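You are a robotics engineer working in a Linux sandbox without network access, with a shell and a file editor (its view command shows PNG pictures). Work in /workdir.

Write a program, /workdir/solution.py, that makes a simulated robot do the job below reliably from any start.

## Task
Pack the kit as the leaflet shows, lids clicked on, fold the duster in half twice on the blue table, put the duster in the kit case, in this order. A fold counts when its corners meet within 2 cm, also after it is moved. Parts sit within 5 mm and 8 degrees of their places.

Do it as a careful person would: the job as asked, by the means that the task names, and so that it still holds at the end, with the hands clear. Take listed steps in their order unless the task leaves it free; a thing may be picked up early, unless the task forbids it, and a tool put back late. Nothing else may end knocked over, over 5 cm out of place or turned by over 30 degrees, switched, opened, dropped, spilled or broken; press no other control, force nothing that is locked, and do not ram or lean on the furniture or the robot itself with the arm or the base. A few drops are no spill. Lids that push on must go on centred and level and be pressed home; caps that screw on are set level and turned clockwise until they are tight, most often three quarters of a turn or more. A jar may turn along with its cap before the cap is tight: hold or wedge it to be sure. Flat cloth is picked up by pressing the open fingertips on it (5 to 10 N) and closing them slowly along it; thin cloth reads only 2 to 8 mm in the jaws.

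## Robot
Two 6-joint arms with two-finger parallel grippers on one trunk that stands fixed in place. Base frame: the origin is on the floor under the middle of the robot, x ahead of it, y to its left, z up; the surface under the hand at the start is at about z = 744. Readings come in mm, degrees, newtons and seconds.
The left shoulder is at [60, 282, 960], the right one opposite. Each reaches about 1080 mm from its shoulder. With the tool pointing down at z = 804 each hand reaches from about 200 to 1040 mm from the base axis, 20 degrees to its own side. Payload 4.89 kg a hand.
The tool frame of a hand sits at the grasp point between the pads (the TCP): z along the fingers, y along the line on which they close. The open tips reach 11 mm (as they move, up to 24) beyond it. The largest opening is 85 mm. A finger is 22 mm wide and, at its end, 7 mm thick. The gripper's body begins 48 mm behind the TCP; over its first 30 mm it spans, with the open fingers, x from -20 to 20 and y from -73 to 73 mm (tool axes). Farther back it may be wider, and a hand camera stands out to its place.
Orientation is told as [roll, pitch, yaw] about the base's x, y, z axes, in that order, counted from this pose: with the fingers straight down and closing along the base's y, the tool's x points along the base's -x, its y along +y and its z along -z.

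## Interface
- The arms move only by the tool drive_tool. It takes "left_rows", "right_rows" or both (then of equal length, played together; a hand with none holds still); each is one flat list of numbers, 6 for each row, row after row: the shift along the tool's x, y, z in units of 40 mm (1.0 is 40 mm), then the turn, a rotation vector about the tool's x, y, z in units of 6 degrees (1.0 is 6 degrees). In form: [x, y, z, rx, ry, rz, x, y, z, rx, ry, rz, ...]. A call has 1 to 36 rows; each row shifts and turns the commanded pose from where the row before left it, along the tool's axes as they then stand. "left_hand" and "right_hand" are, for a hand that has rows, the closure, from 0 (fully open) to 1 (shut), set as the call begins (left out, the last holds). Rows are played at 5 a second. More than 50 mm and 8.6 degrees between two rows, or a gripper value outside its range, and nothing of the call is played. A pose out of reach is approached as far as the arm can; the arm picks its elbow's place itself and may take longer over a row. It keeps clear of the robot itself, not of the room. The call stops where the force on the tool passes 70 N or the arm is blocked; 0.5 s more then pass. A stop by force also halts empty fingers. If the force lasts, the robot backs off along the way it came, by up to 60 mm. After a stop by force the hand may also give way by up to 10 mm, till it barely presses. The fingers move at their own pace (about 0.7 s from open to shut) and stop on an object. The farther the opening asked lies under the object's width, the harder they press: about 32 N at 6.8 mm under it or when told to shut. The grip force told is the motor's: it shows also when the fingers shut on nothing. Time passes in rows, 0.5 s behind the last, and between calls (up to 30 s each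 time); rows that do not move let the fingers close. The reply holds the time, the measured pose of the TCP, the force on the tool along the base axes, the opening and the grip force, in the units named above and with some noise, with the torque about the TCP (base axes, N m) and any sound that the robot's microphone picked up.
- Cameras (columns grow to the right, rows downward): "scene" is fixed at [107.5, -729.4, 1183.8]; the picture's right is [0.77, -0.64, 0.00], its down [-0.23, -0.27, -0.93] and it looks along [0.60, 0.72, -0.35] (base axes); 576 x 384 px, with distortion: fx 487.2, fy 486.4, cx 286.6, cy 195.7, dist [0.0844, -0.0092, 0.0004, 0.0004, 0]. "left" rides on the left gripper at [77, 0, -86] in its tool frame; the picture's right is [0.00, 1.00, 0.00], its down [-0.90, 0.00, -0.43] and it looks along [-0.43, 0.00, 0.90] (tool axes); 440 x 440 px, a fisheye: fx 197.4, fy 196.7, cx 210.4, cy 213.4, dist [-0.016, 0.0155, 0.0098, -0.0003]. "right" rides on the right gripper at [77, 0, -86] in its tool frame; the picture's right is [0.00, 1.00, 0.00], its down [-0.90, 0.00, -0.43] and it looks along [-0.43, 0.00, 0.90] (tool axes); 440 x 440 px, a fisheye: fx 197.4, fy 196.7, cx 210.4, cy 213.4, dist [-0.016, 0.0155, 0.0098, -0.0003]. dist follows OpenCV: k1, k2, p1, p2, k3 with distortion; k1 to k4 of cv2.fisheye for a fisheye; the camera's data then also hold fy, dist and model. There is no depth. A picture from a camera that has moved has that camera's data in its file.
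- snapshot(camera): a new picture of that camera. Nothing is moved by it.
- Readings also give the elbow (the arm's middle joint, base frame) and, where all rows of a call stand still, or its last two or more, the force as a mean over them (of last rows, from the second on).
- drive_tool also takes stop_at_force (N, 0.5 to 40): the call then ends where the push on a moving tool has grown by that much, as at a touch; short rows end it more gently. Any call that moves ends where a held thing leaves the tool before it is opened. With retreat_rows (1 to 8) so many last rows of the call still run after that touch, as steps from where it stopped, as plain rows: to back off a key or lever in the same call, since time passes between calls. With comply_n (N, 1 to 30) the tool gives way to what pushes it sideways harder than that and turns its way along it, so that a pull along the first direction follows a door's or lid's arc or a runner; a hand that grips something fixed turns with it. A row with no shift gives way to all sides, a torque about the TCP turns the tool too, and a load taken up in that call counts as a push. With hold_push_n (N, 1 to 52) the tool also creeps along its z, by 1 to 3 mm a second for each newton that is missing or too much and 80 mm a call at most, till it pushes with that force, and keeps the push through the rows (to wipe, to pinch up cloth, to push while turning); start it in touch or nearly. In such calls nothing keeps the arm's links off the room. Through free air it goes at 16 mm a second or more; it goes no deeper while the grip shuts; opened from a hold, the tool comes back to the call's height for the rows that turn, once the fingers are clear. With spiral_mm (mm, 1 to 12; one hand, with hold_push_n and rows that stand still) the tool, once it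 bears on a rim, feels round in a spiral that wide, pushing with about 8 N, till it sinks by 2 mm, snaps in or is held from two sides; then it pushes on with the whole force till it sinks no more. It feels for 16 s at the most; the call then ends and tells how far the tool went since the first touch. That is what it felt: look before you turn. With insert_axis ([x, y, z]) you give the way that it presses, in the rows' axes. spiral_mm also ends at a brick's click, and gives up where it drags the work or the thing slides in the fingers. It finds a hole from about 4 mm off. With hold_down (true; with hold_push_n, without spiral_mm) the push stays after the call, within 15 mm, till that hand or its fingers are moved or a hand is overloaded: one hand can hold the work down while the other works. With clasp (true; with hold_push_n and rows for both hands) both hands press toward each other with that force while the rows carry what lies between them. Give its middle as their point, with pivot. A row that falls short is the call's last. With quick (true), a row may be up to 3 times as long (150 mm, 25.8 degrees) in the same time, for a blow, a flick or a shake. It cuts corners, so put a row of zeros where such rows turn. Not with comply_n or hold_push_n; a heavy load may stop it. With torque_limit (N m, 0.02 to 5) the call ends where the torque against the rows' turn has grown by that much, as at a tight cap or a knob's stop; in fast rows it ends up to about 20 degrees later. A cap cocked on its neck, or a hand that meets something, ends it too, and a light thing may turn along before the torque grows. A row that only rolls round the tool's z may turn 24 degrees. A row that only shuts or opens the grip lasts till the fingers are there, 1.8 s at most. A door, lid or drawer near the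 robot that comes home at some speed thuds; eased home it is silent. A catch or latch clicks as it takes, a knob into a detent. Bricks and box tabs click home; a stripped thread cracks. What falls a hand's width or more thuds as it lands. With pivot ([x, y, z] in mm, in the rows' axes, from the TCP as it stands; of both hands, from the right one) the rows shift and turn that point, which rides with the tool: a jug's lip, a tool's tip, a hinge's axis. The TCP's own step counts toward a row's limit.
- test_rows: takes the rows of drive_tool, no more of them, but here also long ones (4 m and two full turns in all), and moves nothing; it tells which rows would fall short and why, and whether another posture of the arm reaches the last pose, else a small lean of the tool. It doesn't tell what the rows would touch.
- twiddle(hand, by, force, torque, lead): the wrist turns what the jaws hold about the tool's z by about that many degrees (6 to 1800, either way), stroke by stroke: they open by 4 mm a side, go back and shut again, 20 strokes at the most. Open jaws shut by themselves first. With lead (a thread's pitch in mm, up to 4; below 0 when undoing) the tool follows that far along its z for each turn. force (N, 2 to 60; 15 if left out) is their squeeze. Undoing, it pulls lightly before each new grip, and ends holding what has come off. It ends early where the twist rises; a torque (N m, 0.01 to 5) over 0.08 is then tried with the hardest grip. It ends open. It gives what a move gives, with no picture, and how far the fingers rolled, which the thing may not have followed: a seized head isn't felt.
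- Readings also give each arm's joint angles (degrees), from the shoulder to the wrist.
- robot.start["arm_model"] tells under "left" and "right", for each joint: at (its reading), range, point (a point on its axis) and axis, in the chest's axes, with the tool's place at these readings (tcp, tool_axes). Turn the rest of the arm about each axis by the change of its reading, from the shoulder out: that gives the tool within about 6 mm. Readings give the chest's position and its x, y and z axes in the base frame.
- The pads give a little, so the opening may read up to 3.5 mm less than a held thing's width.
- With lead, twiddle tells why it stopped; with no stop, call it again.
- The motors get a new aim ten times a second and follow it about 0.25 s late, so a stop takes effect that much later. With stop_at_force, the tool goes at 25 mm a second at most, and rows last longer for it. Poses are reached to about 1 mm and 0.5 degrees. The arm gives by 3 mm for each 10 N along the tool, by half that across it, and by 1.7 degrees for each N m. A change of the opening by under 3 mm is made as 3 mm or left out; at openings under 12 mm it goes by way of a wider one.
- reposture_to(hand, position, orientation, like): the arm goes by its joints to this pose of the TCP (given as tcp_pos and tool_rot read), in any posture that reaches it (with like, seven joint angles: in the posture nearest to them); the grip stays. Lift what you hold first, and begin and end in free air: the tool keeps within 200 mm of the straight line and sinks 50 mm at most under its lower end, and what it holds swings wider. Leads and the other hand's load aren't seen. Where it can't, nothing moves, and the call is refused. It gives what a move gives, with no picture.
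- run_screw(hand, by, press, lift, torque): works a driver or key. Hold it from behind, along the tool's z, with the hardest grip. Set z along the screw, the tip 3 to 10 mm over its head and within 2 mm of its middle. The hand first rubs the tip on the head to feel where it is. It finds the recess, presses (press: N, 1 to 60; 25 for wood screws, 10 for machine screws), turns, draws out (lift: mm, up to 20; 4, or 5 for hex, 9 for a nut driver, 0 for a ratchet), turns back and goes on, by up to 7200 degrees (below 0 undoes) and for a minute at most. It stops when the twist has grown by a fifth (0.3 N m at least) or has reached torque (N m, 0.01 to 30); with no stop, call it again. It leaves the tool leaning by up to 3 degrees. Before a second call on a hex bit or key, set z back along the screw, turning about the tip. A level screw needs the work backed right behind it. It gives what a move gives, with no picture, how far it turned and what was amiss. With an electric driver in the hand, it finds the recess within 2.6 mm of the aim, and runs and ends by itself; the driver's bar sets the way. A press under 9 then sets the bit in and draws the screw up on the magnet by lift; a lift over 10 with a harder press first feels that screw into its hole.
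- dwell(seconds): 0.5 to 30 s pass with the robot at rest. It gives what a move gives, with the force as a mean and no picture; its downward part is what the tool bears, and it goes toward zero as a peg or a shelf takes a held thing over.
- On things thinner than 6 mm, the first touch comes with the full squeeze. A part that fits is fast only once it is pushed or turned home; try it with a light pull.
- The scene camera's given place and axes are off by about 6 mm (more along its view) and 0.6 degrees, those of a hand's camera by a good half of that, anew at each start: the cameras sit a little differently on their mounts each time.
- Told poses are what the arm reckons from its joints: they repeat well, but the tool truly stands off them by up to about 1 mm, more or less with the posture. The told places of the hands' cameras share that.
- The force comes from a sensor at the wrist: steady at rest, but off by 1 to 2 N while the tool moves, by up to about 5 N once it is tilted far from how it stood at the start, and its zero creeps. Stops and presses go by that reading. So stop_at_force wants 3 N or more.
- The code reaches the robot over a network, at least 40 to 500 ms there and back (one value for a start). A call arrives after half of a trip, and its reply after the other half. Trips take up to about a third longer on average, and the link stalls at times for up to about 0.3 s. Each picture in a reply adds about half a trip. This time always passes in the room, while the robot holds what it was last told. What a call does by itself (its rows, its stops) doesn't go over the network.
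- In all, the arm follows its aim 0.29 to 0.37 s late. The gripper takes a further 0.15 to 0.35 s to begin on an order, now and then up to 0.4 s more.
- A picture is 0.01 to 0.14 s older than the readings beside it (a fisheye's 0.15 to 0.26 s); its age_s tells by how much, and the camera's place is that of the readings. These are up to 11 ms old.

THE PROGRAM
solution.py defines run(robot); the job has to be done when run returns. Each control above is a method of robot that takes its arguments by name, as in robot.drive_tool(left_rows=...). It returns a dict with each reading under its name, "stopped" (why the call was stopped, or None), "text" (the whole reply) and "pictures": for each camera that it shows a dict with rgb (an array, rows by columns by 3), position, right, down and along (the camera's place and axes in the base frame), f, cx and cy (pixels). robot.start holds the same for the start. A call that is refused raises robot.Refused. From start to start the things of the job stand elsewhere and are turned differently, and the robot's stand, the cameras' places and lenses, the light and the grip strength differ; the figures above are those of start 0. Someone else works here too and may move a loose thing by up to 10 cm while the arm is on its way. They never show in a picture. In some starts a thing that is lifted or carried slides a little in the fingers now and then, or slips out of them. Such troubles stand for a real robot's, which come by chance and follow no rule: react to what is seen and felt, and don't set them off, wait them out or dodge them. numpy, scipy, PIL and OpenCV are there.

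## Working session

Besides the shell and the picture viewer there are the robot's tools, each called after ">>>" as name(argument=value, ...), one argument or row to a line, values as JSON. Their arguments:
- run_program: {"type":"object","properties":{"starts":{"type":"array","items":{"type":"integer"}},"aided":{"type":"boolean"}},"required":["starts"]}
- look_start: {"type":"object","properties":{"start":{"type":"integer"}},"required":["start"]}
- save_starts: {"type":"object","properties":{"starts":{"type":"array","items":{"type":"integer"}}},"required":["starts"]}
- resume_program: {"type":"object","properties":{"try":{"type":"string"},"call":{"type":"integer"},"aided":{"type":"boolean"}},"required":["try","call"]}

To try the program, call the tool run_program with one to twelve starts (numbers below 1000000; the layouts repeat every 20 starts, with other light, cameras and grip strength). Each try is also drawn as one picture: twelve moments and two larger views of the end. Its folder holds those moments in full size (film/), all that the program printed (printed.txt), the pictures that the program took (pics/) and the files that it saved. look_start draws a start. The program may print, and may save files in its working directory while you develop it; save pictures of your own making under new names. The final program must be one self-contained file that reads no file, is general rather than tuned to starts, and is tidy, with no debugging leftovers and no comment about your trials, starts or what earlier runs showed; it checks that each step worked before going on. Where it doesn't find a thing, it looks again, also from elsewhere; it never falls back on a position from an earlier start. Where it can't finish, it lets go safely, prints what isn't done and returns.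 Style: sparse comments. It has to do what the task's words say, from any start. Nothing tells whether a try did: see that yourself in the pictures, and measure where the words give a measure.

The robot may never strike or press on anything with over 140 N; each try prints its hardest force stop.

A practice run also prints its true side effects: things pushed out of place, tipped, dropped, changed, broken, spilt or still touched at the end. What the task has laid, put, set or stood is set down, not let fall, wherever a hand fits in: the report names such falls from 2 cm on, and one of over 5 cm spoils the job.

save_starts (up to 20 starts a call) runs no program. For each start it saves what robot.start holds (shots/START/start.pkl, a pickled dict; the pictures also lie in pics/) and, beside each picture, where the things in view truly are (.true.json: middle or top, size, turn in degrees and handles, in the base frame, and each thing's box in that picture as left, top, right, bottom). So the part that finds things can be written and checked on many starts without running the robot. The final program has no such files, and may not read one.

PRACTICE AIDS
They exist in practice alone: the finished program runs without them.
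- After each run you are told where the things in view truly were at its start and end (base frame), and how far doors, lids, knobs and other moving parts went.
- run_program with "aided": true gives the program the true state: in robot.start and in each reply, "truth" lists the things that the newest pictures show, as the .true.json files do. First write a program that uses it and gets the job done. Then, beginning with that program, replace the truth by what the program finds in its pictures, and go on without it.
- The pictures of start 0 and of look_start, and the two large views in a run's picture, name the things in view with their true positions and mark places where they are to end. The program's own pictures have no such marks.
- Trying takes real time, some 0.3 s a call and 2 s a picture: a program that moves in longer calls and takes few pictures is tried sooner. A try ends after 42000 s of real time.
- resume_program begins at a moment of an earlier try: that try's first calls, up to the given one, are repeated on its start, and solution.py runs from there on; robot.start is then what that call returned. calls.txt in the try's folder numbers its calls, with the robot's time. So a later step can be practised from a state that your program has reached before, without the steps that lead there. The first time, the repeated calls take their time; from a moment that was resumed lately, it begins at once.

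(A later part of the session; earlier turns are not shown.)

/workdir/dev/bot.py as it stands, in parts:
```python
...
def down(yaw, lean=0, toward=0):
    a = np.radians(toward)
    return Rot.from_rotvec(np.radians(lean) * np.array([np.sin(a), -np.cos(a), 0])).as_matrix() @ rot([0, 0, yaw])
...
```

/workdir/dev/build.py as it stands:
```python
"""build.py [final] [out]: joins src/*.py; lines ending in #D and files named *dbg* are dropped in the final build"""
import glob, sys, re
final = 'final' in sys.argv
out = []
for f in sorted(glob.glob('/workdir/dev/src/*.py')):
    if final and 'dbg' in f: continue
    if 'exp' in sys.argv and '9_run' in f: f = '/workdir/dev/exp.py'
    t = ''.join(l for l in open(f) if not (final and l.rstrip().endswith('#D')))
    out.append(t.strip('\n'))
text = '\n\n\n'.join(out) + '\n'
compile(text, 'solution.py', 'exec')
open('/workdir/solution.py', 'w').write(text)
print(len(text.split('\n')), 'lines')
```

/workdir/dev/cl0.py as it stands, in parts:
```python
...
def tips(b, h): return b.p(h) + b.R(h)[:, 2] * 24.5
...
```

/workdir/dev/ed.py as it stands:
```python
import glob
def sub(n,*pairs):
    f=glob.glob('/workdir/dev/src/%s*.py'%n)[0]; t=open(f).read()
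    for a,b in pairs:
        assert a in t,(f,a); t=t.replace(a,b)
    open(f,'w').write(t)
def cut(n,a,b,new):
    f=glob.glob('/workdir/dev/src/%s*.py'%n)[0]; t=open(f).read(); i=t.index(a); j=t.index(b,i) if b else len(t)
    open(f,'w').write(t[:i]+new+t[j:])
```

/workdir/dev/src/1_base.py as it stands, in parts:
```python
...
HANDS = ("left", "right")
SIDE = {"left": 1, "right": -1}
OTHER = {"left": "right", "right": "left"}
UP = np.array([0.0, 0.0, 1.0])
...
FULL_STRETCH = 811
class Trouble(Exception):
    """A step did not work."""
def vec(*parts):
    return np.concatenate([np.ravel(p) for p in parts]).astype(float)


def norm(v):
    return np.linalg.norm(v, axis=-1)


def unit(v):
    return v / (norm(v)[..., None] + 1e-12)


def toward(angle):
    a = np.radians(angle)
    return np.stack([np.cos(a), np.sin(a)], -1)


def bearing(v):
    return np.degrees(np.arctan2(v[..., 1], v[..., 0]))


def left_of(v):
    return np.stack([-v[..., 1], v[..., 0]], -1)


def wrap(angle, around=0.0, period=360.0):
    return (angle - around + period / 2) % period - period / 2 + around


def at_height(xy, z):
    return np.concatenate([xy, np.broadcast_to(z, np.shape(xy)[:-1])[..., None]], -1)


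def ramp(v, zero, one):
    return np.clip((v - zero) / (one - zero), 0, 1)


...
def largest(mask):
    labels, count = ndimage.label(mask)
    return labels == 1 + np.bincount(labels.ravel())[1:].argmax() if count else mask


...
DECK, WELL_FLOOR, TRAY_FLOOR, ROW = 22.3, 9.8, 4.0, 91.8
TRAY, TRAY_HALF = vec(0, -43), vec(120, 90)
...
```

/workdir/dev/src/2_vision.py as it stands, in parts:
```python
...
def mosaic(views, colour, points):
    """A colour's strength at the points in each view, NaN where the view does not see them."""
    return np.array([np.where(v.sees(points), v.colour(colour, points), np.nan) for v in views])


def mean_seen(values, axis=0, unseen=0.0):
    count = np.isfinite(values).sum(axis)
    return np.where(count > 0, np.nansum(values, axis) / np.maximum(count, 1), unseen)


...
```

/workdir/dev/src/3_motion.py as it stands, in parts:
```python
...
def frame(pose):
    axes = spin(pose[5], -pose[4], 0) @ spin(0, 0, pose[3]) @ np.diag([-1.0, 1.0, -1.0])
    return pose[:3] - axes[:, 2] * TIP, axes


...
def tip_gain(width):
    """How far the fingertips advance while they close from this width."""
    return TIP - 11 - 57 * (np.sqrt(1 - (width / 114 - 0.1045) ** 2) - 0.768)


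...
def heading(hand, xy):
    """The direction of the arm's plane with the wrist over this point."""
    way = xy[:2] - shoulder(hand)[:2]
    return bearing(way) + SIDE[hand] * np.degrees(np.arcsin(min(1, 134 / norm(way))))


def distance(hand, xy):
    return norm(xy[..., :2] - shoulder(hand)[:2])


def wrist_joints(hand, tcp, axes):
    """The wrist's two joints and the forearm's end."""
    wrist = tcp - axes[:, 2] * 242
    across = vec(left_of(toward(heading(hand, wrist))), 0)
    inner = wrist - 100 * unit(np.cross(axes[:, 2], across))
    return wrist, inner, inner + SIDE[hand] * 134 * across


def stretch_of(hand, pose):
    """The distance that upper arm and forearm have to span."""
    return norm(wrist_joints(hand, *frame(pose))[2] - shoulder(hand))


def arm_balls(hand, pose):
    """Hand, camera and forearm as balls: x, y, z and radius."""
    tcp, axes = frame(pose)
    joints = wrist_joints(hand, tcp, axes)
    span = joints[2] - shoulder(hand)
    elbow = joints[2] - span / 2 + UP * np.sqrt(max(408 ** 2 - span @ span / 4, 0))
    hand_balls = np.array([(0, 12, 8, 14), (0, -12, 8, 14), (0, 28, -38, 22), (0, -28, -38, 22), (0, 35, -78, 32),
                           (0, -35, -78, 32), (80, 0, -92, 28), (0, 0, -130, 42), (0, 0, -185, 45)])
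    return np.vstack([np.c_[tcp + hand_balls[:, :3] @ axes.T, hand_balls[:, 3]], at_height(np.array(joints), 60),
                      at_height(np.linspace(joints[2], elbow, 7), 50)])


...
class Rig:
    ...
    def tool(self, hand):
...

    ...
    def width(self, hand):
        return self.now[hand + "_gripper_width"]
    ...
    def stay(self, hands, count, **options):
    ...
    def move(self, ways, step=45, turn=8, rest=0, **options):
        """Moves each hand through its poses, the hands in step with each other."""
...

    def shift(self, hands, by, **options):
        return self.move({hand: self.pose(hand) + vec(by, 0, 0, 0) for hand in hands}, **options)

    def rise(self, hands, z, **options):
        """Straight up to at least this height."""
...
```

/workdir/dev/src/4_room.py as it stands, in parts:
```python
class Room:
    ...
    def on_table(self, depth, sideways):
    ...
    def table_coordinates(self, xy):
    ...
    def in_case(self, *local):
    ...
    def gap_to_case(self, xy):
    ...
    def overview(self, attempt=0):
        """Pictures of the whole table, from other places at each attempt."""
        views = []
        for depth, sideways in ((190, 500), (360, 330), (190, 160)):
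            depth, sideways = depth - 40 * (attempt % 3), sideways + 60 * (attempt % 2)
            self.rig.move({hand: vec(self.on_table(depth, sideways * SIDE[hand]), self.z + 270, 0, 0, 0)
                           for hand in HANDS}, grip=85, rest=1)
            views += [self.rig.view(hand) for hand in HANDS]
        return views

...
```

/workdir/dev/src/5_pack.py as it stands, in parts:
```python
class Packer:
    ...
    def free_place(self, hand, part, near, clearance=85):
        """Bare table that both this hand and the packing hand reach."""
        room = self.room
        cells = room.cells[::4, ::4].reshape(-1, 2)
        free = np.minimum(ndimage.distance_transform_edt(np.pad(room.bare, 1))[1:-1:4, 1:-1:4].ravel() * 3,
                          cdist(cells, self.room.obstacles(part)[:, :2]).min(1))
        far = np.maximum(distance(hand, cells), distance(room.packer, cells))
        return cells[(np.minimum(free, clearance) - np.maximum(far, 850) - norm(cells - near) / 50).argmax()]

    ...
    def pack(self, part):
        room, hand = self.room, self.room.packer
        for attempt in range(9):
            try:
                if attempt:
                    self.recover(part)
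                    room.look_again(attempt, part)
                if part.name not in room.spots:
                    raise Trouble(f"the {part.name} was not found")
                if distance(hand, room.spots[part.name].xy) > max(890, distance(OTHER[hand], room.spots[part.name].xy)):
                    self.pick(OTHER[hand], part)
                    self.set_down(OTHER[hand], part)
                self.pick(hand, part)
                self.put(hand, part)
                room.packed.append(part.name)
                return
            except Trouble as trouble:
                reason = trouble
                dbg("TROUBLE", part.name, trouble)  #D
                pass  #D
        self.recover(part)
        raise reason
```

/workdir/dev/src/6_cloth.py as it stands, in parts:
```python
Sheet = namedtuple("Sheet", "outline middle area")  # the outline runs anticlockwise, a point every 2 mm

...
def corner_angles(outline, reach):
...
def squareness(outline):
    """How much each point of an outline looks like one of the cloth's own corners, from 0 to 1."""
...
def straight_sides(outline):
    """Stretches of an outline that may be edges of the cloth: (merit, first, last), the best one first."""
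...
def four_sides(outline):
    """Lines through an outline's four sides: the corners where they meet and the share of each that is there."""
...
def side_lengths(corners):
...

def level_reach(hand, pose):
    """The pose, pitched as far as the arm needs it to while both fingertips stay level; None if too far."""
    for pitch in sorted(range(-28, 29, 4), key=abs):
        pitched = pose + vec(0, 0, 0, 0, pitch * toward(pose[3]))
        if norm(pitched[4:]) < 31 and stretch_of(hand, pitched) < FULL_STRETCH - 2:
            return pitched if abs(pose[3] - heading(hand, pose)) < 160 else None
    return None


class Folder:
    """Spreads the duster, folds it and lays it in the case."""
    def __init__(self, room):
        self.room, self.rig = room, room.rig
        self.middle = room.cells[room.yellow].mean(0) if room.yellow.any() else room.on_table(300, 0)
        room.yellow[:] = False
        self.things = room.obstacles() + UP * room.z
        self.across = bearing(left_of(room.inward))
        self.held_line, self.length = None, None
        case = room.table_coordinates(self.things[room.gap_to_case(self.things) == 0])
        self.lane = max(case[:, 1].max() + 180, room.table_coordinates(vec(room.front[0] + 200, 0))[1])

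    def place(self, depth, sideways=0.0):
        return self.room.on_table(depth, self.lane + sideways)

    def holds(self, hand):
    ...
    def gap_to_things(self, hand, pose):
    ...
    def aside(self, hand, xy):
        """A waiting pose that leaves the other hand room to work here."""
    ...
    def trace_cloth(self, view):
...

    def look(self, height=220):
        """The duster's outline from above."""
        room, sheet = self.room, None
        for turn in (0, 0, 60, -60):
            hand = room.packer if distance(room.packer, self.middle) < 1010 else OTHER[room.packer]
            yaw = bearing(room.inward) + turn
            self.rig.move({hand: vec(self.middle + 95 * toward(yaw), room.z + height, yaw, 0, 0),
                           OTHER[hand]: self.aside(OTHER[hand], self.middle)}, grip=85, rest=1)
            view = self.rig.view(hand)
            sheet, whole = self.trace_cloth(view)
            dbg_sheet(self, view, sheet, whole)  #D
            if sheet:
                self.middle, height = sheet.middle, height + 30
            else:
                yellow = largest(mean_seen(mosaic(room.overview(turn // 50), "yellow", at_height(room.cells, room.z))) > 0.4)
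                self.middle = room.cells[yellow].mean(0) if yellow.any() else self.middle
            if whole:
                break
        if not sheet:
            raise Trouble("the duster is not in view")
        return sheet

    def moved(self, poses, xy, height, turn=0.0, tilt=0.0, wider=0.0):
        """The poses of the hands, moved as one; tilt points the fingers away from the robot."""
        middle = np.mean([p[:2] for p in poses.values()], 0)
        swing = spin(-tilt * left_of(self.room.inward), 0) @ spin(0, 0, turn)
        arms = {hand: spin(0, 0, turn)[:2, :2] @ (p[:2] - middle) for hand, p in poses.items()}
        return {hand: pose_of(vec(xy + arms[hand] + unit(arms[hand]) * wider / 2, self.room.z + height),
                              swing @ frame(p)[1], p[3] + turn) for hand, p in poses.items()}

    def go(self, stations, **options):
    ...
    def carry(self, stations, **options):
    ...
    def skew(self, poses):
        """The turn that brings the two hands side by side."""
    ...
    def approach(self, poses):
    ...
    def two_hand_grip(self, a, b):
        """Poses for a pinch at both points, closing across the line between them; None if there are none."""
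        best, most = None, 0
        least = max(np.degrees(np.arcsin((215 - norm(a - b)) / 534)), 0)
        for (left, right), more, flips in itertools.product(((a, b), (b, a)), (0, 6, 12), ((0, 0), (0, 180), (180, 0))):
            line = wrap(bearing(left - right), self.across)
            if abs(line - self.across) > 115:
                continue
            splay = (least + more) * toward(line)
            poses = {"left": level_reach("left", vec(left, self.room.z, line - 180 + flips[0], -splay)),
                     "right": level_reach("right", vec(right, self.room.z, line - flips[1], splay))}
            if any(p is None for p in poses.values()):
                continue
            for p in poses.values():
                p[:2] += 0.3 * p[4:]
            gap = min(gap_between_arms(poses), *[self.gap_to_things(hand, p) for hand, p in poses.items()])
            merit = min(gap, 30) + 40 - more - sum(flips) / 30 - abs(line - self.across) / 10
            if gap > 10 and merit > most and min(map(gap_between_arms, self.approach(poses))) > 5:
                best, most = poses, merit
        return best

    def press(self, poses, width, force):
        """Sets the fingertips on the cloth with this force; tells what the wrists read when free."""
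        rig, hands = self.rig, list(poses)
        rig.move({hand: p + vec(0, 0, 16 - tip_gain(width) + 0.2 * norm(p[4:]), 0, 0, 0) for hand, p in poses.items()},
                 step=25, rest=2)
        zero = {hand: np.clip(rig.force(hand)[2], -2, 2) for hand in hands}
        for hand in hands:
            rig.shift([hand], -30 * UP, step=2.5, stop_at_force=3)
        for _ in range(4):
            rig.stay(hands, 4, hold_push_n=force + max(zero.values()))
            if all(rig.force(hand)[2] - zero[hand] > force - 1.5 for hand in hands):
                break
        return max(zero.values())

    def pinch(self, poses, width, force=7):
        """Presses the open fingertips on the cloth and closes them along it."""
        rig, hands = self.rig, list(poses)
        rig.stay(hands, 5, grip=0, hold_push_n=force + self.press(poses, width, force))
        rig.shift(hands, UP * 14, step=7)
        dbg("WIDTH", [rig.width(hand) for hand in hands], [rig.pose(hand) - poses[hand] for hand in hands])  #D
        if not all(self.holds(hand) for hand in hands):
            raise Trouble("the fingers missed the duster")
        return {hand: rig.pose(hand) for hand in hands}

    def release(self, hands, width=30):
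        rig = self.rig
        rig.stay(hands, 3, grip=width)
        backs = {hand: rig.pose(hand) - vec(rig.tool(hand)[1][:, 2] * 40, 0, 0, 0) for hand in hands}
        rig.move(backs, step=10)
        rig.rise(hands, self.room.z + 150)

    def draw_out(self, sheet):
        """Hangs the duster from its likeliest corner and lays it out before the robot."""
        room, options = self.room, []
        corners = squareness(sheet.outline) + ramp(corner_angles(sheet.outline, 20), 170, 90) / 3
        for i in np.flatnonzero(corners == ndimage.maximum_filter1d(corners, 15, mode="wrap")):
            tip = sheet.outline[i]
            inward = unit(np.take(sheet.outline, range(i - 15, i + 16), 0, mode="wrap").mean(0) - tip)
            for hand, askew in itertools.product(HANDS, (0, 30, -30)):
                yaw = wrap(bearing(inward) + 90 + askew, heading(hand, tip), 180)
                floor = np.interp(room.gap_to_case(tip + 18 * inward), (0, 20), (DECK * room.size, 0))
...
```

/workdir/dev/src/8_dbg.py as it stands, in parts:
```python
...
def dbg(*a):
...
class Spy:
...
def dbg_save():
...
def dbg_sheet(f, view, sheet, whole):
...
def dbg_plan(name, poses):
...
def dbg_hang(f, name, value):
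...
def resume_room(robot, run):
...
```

View /tmp/m.png

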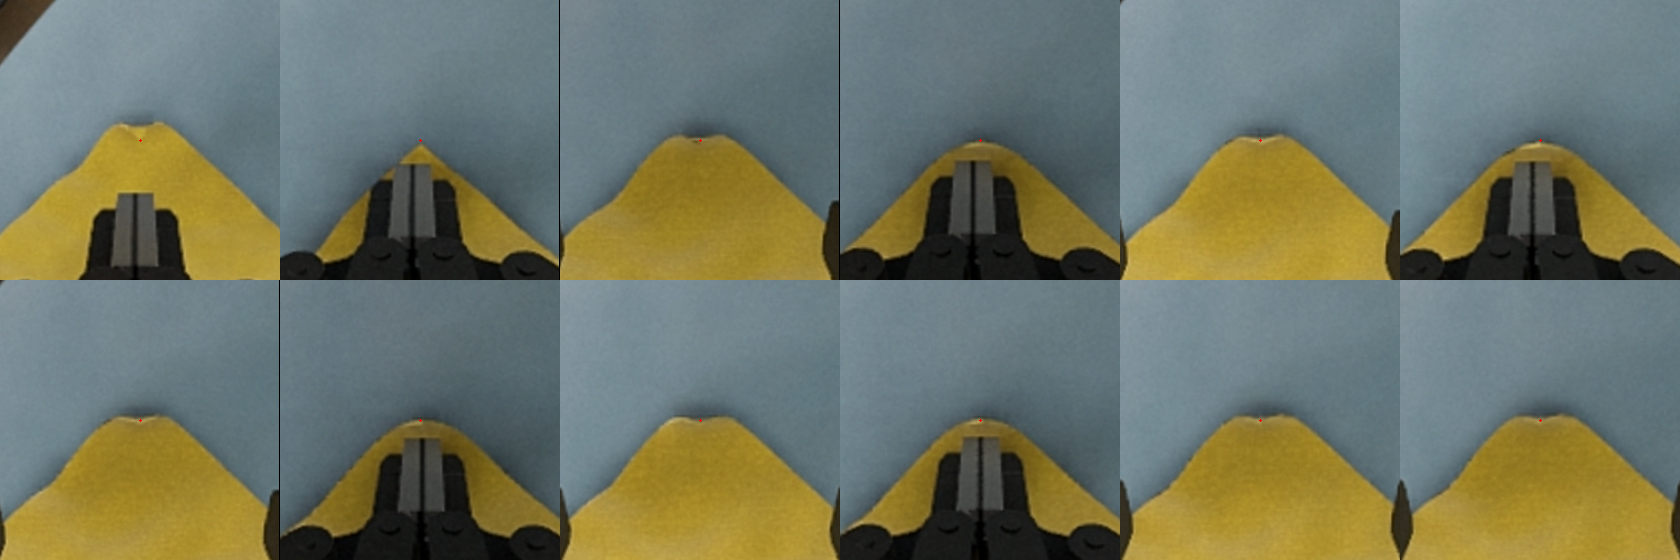

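```bash
cd /workdir/dev
python3 - <<'E'
from ed import *
sub(3,("    def shift(self, hands, by, **options):",'''    def travel(self, ways, **options):
        """Moves the empty hands together or, if the arms are in each other's way, in turn."""
        for hands in (HANDS, ["right"], ["left"]):
            try:
                self.move({hand: ways[hand] for hand in hands}, **options)
                if hands == HANDS:
                    return
            except Trouble:
                continue
        self.move(ways, **options)

    def shift(self, hands, by, **options):'''),
("def arm_balls(hand, pose):",'''def cramped(hand, pose):
    """Whether the wrist comes too near the trunk."""
    return stretch_of(hand, pose) < 200 or wrist_joints(hand, *frame(pose))[1][0] < 190


def arm_balls(hand, pose):'''))
sub(4,("""            self.rig.move({hand: vec(self.on_table(depth, sideways * SIDE[hand]), self.z + 270, 0, 0, 0)
                           for hand in HANDS}, grip=85, rest=1)""","""            self.rig.travel({hand: vec(self.on_table(depth, sideways * SIDE[hand]), self.z + 270, 0, 0, 0)
                             for hand in HANDS}, grip=85, rest=1)"""))
sub(5,("""                if distance(hand, room.spots[part.name].xy) > max(890, distance(OTHER[hand], room.spots[part.name].xy)):
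""","""                own, other = (distance(h, room.spots[part.name].xy) for h in (hand, OTHER[hand]))
                if own > max(890, other) or other < 300:
"""),
("        far = np.maximum(distance(hand, cells), distance(room.packer, cells))\n","        far = np.maximum(np.maximum(distance(hand, cells), distance(room.packer, cells)), 1230 - cells[:, 0])\n"))
sub(6,("def level_reach(hand, pose):",'''def crease(tips, first):
    """The line that mirrors the side from tips[first] on, and the one opposite, onto themselves: point and direction."""
    a, b, c, d = np.roll(tips - tips.mean(0), -first, 0) @ (1, 1j)
    return tips.mean(0), toward(np.angle(a * b + c * d, deg=True) / 2)


def level_reach(hand, pose):'''),
("""        self.lane = max(case[:, 1].max() + 180, room.table_coordinates(vec(room.front[0] + 200, 0))[1])
""","""        self.lane = max(case[:, 1].max() + 180, room.table_coordinates(vec(room.front[0] + 200, 0))[1])
        self.margin = np.clip(760 - distance(room.packer, room.on_table(0, self.lane)), 0, 100) / 2
"""),
("self.room.on_table(depth, self.lane + sideways)","self.room.on_table(self.margin + depth, self.lane + sideways)"))
cut(6,"    def look(self, height=220):","    def moved(self",'''    def look(self, height):
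        """The duster's outline from above."""
        room, rig, sheet = self.room, self.rig, None
        for attempt in range(4):
            options = []
            for hand, turn in itertools.product(HANDS, range(-140, 141, 20)):
                yaw = heading(hand, self.middle) + turn
                pose = vec(self.middle + 85 * toward(yaw), room.z + height + 40 * attempt, yaw, 0, 0)
                options.append((max(stretch_of(hand, pose), FULL_STRETCH) + 40 * (hand != room.packer)
                                + 99 * cramped(hand, pose) + abs(yaw - rig.pose(hand)[3]) / 20, hand, pose))
            _, hand, pose = min(options, key=lambda o: o[0])
            rig.travel({hand: pose, OTHER[hand]: self.aside(OTHER[hand], pose)}, grip=85, rest=1)
            view = rig.view(hand)
            sheet, whole = self.trace_cloth(view)
            dbg_sheet(self, view, sheet, whole)  #D
            if sheet:
                self.middle = sheet.middle
            else:
                yellow = largest(mean_seen(mosaic(room.overview(attempt), "yellow", at_height(room.cells, room.z))) > 0.4)
                self.middle = room.cells[yellow].mean(0) if yellow.any() else self.middle
            if whole:
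                break
        if not sheet:
            raise Trouble("the duster is not in view")
        return sheet

''')
cut(6,"    def press(self, poses, width, force):",None,'''    def press(self, poses, width, force):
        """Sets the fingertips on the cloth with this force; tells what the wrists then read."""
        rig, hands = self.rig, list(poses)
        rig.move({hand: p + vec(0, 0, 16 - tip_gain(width) + 0.2 * norm(p[4:]), 0, 0, 0) for hand, p in poses.items()},
                 step=25, rest=2)
        zero = {hand: np.clip(rig.force(hand)[2], -2, 2) for hand in hands}
        for hand in hands:
            rig.shift([hand], -45 * UP, step=2.5, stop_at_force=3)
        for _ in range(4):
            rig.stay(hands, 4, hold_push_n=force + max(zero.values()))
            if all(rig.force(hand)[2] - zero[hand] > force - 1.5 for hand in hands):
                break
        return force + max(zero.values())

    def pinch(self, poses, width, thickness=0.6):
        """Presses the open fingertips on the cloth and closes them along it."""
        rig, hands = self.rig, list(poses)
        rig.stay(hands, 5, grip=0, hold_push_n=self.press(poses, width, 7))
        rig.shift(hands, UP * 14, step=7)
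        dbg("WIDTH", [rig.width(hand) for hand in hands], [rig.pose(hand) - poses[hand] for hand in hands])  #D
        if min(rig.width(hand) for hand in hands) < thickness:
            self.unpinch(poses, width)
            raise Trouble("the fingers missed the duster")
        return {hand: rig.pose(hand) for hand in hands}

    def unpinch(self, poses, width, pull=None):
        """Opens the fingers while they press on the cloth, which pulls the pinched pleat flat."""
        rig, hands = self.rig, list(poses)
        force = self.press(poses, 0, 4)
        for opening in np.linspace(0, width, 4)[1:]:
            rig.stay(hands, 3, grip=opening, hold_push_n=force)
        if pull is not None:
            rig.shift(hands, vec(pull, 0), step=6, hold_push_n=force)
        rig.shift(hands, 30 * UP, step=10)
        rig.rise(hands, self.room.z + 150)

    def release(self, hands, width=30):
        rig = self.rig
        rig.stay(hands, 3, grip=width)
        rig.move({hand: rig.pose(hand) - vec(rig.tool(hand)[1][:, 2] * 28, 0, 0, 0) for hand in hands}, step=10)
        rig.rise(hands, self.room.z + 150)

    def draw_out(self, sheet):
        """Hangs the duster from its likeliest corner and lays it out before the robot."""
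        room, options = self.room, []
        corners = squareness(sheet.outline) + ramp(corner_angles(sheet.outline, 20), 170, 90) / 3
        for i in np.flatnonzero(corners == ndimage.maximum_filter1d(corners, 15, mode="wrap")):
            tip = sheet.outline[i]
            inward = unit(np.take(sheet.outline, range(i - 15, i + 16), 0, mode="wrap").mean(0) - tip)
            for hand, askew in itertools.product(HANDS, (0, 30, -30)):
                yaw = wrap(bearing(inward) + 90 + askew, heading(hand, tip), 180)
                floor = np.interp(room.gap_to_case(tip + 35 * inward), (0, 30), (DECK * room.size, 0))
                pose = level_reach(hand, vec(tip + 35 * inward, room.z + floor, yaw, 0, 0))
                if pose is not None and room.table_coordinates(pose)[0] > 25:
                    options.append((corners[i] + (tip - sheet.middle)[1] / 500 - abs(askew) / 200 - norm(pose[4:]) / 150
                                    - distance(hand, tip) / 5000 + min(self.gap_to_things(hand, pose), 10) / 10, hand, pose))
        if not options:
            raise Trouble("the duster is out of reach")
        _, hand, pose = max(options, key=lambda o: o[0])
        dbg_plan("draw", {hand: pose})  #D
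        self.rig.travel({hand: pose + vec(0, 0, 130, 0, 0, 0), OTHER[hand]: self.aside(OTHER[hand], min(
            pose[:2], self.place(135, -SIDE[hand] * 150), key=lambda p: p[1] * SIDE[hand]))}, grip=PLEAT)
        self.pinch({hand: pose}, PLEAT)
        outer = np.sign(left_of(toward(pose[3])) @ (pose[:2] - sheet.middle)) * SIDE[hand]
        yaw = wrap(self.across - 90 * outer, heading(hand, self.place(135)))
        yaw = np.clip(yaw, *(heading(hand, self.place(135)) + vec(-140, 140)))
        way = [{hand: vec(self.place(135, 45 + sideways * SIDE[hand]), room.z + height, yaw, 0, 0)}
               for sideways, height in ((-190, 400), (-190, 370), (125, 55), (165, 18), (165, 0))]
        self.carry([{hand: pose + vec(0, 0, 200, 0, 0, 0)}, way[0]], step=30, rest=6)
        self.carry(way[1:4], step=22)
        self.unpinch(way[4], PLEAT)
        self.middle, self.held_line = self.place(135, 45), None

    def spread(self, sheet):
        """Takes the likeliest edge in both hands, pulls it taut and lays the duster down behind it."""
        room, outline, tried = self.room, sheet.outline, []
        for merit, first, last in straight_sides(outline):
            ends = outline[[first, last]]
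            inward = left_of(unit(ends[1] - ends[0]))
            if len(tried) > 5:
                break
            if room.table_coordinates(ends)[:, 0].max() < 8 or any(norm(ends - t).max() < 40 for t in tried):
                continue
            if self.held_line is not None and cdist(ends, self.held_line).min(1).max() < 45:
                continue
            tried.append(ends)
            points = []
            for along in (range(first + 8, first + 40), range(last - 8, last - 40, -1)):
                edge = np.take(outline, along, 0, mode="wrap")
                depths = [cv2.pointPolygonTest(outline.astype(np.float32), p, True) for p in edge + (PLEAT + 12) * inward]
                points.append(edge[np.minimum(depths, 8).argmax()] + (PLEAT / 2 + 10) * inward)
            poses = self.two_hand_grip(*points) if norm(points[0] - points[1]) > 95 else None
            dbg("side", merit, ends.ravel(), poses is not None)  #D
            if poses:
                dbg_plan("spread", poses)  #D
                self.held_line = ends
                self.go(self.approach(poses), grip=PLEAT)
                self.lay_out(self.pinch(poses, PLEAT), toward(bearing(inward) + self.skew(poses)) @ room.inward > 0)
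                return
        self.draw_out(sheet)

    def lay_out(self, poses, toward_robot):
        middle, turn = (poses["left"][:2] + poses["right"][:2]) / 2, self.skew(poses)
        self.carry([self.moved(poses, middle + (self.place(190) - middle) * t, 80 + 250 * t ** 0.5, turn * t)
                    for t in np.linspace(0, 1, 6)], step=30)
        poses = {hand: vec(self.rig.pose(hand)[:3], wrap(self.across, poses[hand][3] + turn, 180), 0, 0) for hand in HANDS}
        slack = 420 - norm(poses["left"][:2] - poses["right"][:2])
        self.carry([self.moved(poses, self.place(190), 330, wider=slack)], step=4, stop_at_force=4)
        poses = {hand: vec(self.rig.pose(hand)[:3], poses[hand][3:]) for hand in HANDS}
        span = norm(poses["left"][:2] - poses["right"][:2])
        for hand, pose in poses.items():
            pose[4:] = -SIDE[hand] * splay_for(span - 10) * toward(self.across)
        dbg_hang(self, "span", span)  #D
        start, end = (370, 70) if toward_robot else (10, 300)
        landing = ((0, 260), (0.28, 220)) if 240 < span < 290 else ((0, 300), (0.2, 245))
        self.carry([self.moved(poses, self.place(start), 330, wider=-8)], step=30, rest=6)
        self.carry([self.moved(poses, self.place(start + (end - start) * t), height, wider=-8)
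                    for t, height in landing + ((0.9, 42), (1, 18))], step=18)
        self.unpinch(self.moved(poses, self.place(end), 0, wider=-4), PLEAT, np.sign(end - start) * 24 * self.room.inward)
        edge = end + np.sign(end - start) * 50
        self.held_line = np.linspace(self.place(edge, -170), self.place(edge, 170), 30)
        self.middle = self.place(180)

    def smooth(self, corners, curled):
        """Sweeps curled corners open and presses them down."""
        room, rig = self.room, self.rig
        for corner in corners[curled]:
            out = unit(corner - corners.mean(0))
            hand = min(HANDS, key=lambda h: abs(distance(h, corner) - 550))
            yaw = wrap(bearing(out), heading(hand, corner), 180)
            way = [vec(corner - inset * out, room.z + height, yaw, 0, 0) for inset, height in ((75, 130), (75, 5), (14, 5))]
            rig.travel({hand: way[0], OTHER[hand]: self.aside(OTHER[hand], corner)}, grip=0)
            rig.move({hand: way[1]}, step=25)
            rig.move({hand: way[2]}, step=8)
            rig.shift([hand], -10 * UP, step=2, stop_at_force=3)
            rig.rise([hand], room.z + 150)

    def fold(self, corners, tips, second):
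        """Pinches the middle line so that the halves hang together, and lays them down."""
        room = self.room
        mids, lengths = (corners + np.roll(corners, -1, 0)) / 2, side_lengths(corners)
        i = lengths[:2].argmax() if second else abs((mids[:2] - mids[2:]) @ room.inward).argmin()
        middle, along = crease(tips, i)
        reach = np.sort((mids[[i, i + 2]] - middle) @ along) + vec(14, -14)
        poses = self.two_hand_grip(*(middle + reach[:, None] * along))
        if not poses:
            raise Trouble("the middle of the duster is out of reach")
        dbg_plan("fold", poses)  #D
        self.go(self.approach(poses), grip=50)
        poses = self.pinch(poses, 50)
        hang, turn = self.length / 2 - 25, self.skew(poses)
        self.open_side = np.sign(turn) * left_of(room.inward) + room.inward
        tilt = next((t for t in range(35, 0, -5) if not any(
            cramped(*item) for item in self.moved(poses, self.place(35), 40, turn, t).items())), 0)
        self.carry([self.moved(poses, middle, hang + 40)], step=20)
        self.carry([self.moved(poses, middle + (self.place(305) - middle) * t, hang + 40, turn * t, 20 * t)
                    for t in np.linspace(0.125, 1, 8)], step=25, rest=5)
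        dbg_hang(self, "hang", hang)  #D
        self.carry([self.moved(poses, self.place(depth), height, turn, lean) for depth, height, lean in (
            (303, hang + 12, 20), (195, hang - 25, tilt), (105, 40, tilt), (70, 18, tilt), (50, 14, tilt))], step=12)
        dbg_hang(self, "laid", tilt)  #D
        self.release(HANDS, 20)
        self.middle, self.held_line = self.place(105), np.linspace(self.place(30, -170), self.place(30, 170), 30)

    def stow(self, corners):
        """Pinches all layers next to the four corners, so that these stay together, and lays the duster in the tray."""
        room, rig, hand = self.room, self.rig, self.room.packer
        corner, tray, options = corners[(corners @ self.open_side).argmax()], room.in_case(TRAY), []
        out, half = unit(corner - corners.mean(0)), norm(corner - corners.mean(0))
        for side, way in itertools.product((90, -90), (45, 135, 225, 315)):
            ahead = toward(room.case[2] + way)
            pose = level_reach(hand, vec(corner - 55 * out, room.z + 4, wrap(bearing(out) + side, heading(hand, corner)), 0, 0))
            end = vec(tray + (half - 55 - PLEAT / 2) * ahead, room.z + TRAY_FLOOR + 4, wrap(bearing(ahead) + side, heading(hand, tray)), 0, 0)
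            if pose is not None:
                options.append((min(self.gap_to_things(hand, end + vec(0, 0, 40, 0, 0, 0)), 25) + 20 * (way < 180)
                                - max(abs(end[3] - heading(hand, tray)), 140) - abs(end[3] - pose[3]) / 20, pose, ahead, end))
        if not options:
            raise Trouble("the folded duster is out of reach")
        _, pose, ahead, end = max(options, key=lambda o: o[0])
        dbg_plan("stow", {hand: pose})  #D
        rig.travel({hand: pose + vec(0, 0, 70, 0, 0, 0), OTHER[hand]: self.aside(OTHER[hand], pose)}, grip=PLEAT + 6)
        pose = self.pinch({hand: pose}, PLEAT + 6, 4.5)[hand]
        hang = 2 * half - 55 - PLEAT / 2
        way = [end + vec(-back * ahead, height, 0, 0, 0) for back, height in ((hang, hang + 10), (hang - 45, hang - 25), (20, 35), (0, 16))]
        over = cdist(np.linspace(pose[:2], way[0][:2], 30), self.things[:, :2]).min(0) < 110
        top = max(self.things[over, 2], default=room.z) + hang + 25
        self.carry([{hand: vec(p[:2], top, p[3], 0, 0)} for p in (pose - vec(50 * out, 0, 0, 0, 0), way[0])], step=20, turn=6, rest=4)
        dbg_hang(self, "hang", hang)  #D
        self.carry([{hand: p} for p in way], step=12)
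        dbg_hang(self, "laid", hang)  #D
        self.unpinch({hand: end}, PLEAT + 6, PLEAT / 2 * ahead)
        self.middle, self.held_line = tray, None

    def shape(self, sheet, folds):
        """The duster's corners if it has the shape that so many folds give, else None."""
        corners, shares = four_sides(sheet.outline)
        lengths = side_lengths(corners)
        dbg("SHAPE", folds, lengths, shares, cdist(corners, sheet.outline).min(1))  #D
        if folds == 0:
            diagonals = norm(corners[:2] - corners[2:])
            fits = lengths.min() > 235 and np.ptp(lengths) < 14 and np.ptp(diagonals) < 20 and shares.min() > 0.7
        else:
            wanted = self.length * vec(1, 1, 3 - folds, 3 - folds) / 2
            fits = abs(np.sort(lengths) - wanted).max() < 22 and shares.min() > 0.5
        return corners if fits else None

    def put_down(self):
        """Lowers whatever the hands hold onto the table and lets go."""
        hands = [hand for hand in HANDS if self.holds(hand)]
        if hands and max(self.rig.pose(hand)[2] for hand in hands) > self.room.z + 40:
            if len(hands) == 1:
                self.rig.rise([OTHER[hands[0]]], self.room.z + 200)
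                self.rig.move({OTHER[hands[0]]: self.aside(OTHER[hands[0]], self.place(200))})
            poses = {hand: self.rig.pose(hand) for hand in hands}
            self.go([self.moved(poses, self.place(200), height) for height in (400, 25)], step=30)
            self.middle = self.place(200)
        self.rig.stay(HANDS, 3, grip=50)
        self.rig.rise(HANDS, self.room.z + 150)

    def finish(self):
        folds, areas, smoothed = 0, [], False
        for _ in range(12):
            try:
                sheet = self.look(180 if folds else 240)
                corners = self.shape(sheet, min(folds, 2))
                if folds == 3:
                    return
                if corners is None:
                    stuck = not areas or len(areas) > 3 and max(areas[-2:] + [sheet.area]) < 55000
                    folds, areas, smoothed = 0, [0] if stuck else areas + [sheet.area], False
                    self.draw_out(sheet) if stuck else self.spread(sheet)
                    continue
                gaps = cdist(corners, sheet.outline).min(1)
                if folds == 0 and gaps.max() > 8 and not smoothed:
                    self.smooth(corners, gaps > 8)
                    smoothed = True
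                    continue
                if folds == 0:
                    self.length = side_lengths(corners).mean()
                    self.fold(corners, corners + unit(sheet.middle - corners) * 2 * np.clip(gaps - 4, 0, 15)[:, None], False)
                elif folds == 1:
                    self.fold(corners, corners, True)
                else:
                    self.stow(corners)
                folds += 1
            except Trouble as trouble:
                dbg("TROUBLE", "duster", trouble)  #D
                self.put_down()
        raise Trouble("the duster is not folded and in the case")
''')
sub(6,("Sheet = namedtuple","PLEAT = 42  # the opening that gathers the cloth into a pleat\nSheet = namedtuple"),
("        least = max(np.degrees(np.arcsin((215 - norm(a - b)) / 534)), 0)\n",""),("(least + more)","(splay_for(norm(a - b)) + more)"),
("def level_reach(hand, pose):",'''def splay_for(span):
    """How far two hands with their fingertips this far apart have to lean away from each other."""
    return max(215 - span, 0) / 9.3


def level_reach(hand, pose):'''))
E
cat > exp.py <<'E'
def run(robot):
    robot = Spy(robot)
    try:
        room = resume_room(robot, 27); f = Folder(room); rig = room.rig; f.middle = f.place(170)
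        f.spread(f.look(240)); f.finish()
    finally:
        dbg_save()
E
python3 build.py exp; python3 dry.py 27 53 7 0 7 7 7;  python3 dry.py 27 54 12 12 12 13 14 15
```

```text
1487 linesTraceback (most recent call last):
  File "/workdir/dev/dry.py", line 27, in <module>
    S.run(Fake()); os.system('grep -c . log.txt; grep TROUBLE log.txt | head -5; grep -E "^    [0-9]" log.txt | tail -1 | cut -c1-20')
    ~~~~~^^^^^^^^
  File "/workdir/solution.py", line 1484, in run
    f.spread(f.look(240)); f.finish()
                           ~~~~~~~~^^
  File "/workdir/solution.py", line 1381, in finish
    raise Trouble("the duster is not folded and in the case")
solution.Trouble: the duster is not folded and in the case
Traceback (most recent call last):
  File "/workdir/dev/dry.py", line 27, in <module>
    S.run(Fake()); os.system('grep -c . log.txt; grep TROUBLE log.txt | head -5; grep -E "^    [0-9]" log.txt | tail -1 | cut -c1-20')
    ~~~~~^^^^^^^^
  File "/workdir/solution.py", line 1484, in run
    f.spread(f.look(240)); f.finish()
                           ~~~~~~~~^^
  File "/workdir/solution.py", line 1381, in finish
    raise Trouble("the duster is not folded and in the case")
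solution.Trouble: the duster is not folded and in the case
```

```bash
cd /workdir && wc -l dev/src/* dev/*.py
```

```text
   112 dev/src/1_base.py
   247 dev/src/2_vision.py
   164 dev/src/3_motion.py
   177 dev/src/4_room.py
   222 dev/src/5_pack.py
   449 dev/src/6_cloth.py
    94 dev/src/8_dbg.py
    13 dev/src/9_run.py
    14 dev/a.py
    65 dev/bot.py
    13 dev/build.py
     6 dev/callat.py
    35 dev/cam.py
    90 dev/cl0.py
    27 dev/dry.py
     9 dev/ed.py
     7 dev/exp.py
    17 dev/mont.py
    16 dev/off.py
    36 dev/pack0.py
    12 dev/pinches.py
    11 dev/pstat.py
     5 dev/stack.py
    17 dev/sv.py
    29 dev/t1.py
    23 dev/t2.py
    32 dev/t3.py
    15 dev/t4.py
    24 dev/t5.py
    13 dev/t6.py
    18 dev/t7.py
    11 dev/t8.py
     9 dev/t9.py
    18 dev/tops.py
    39 dev/vis.py
  2089 total
```

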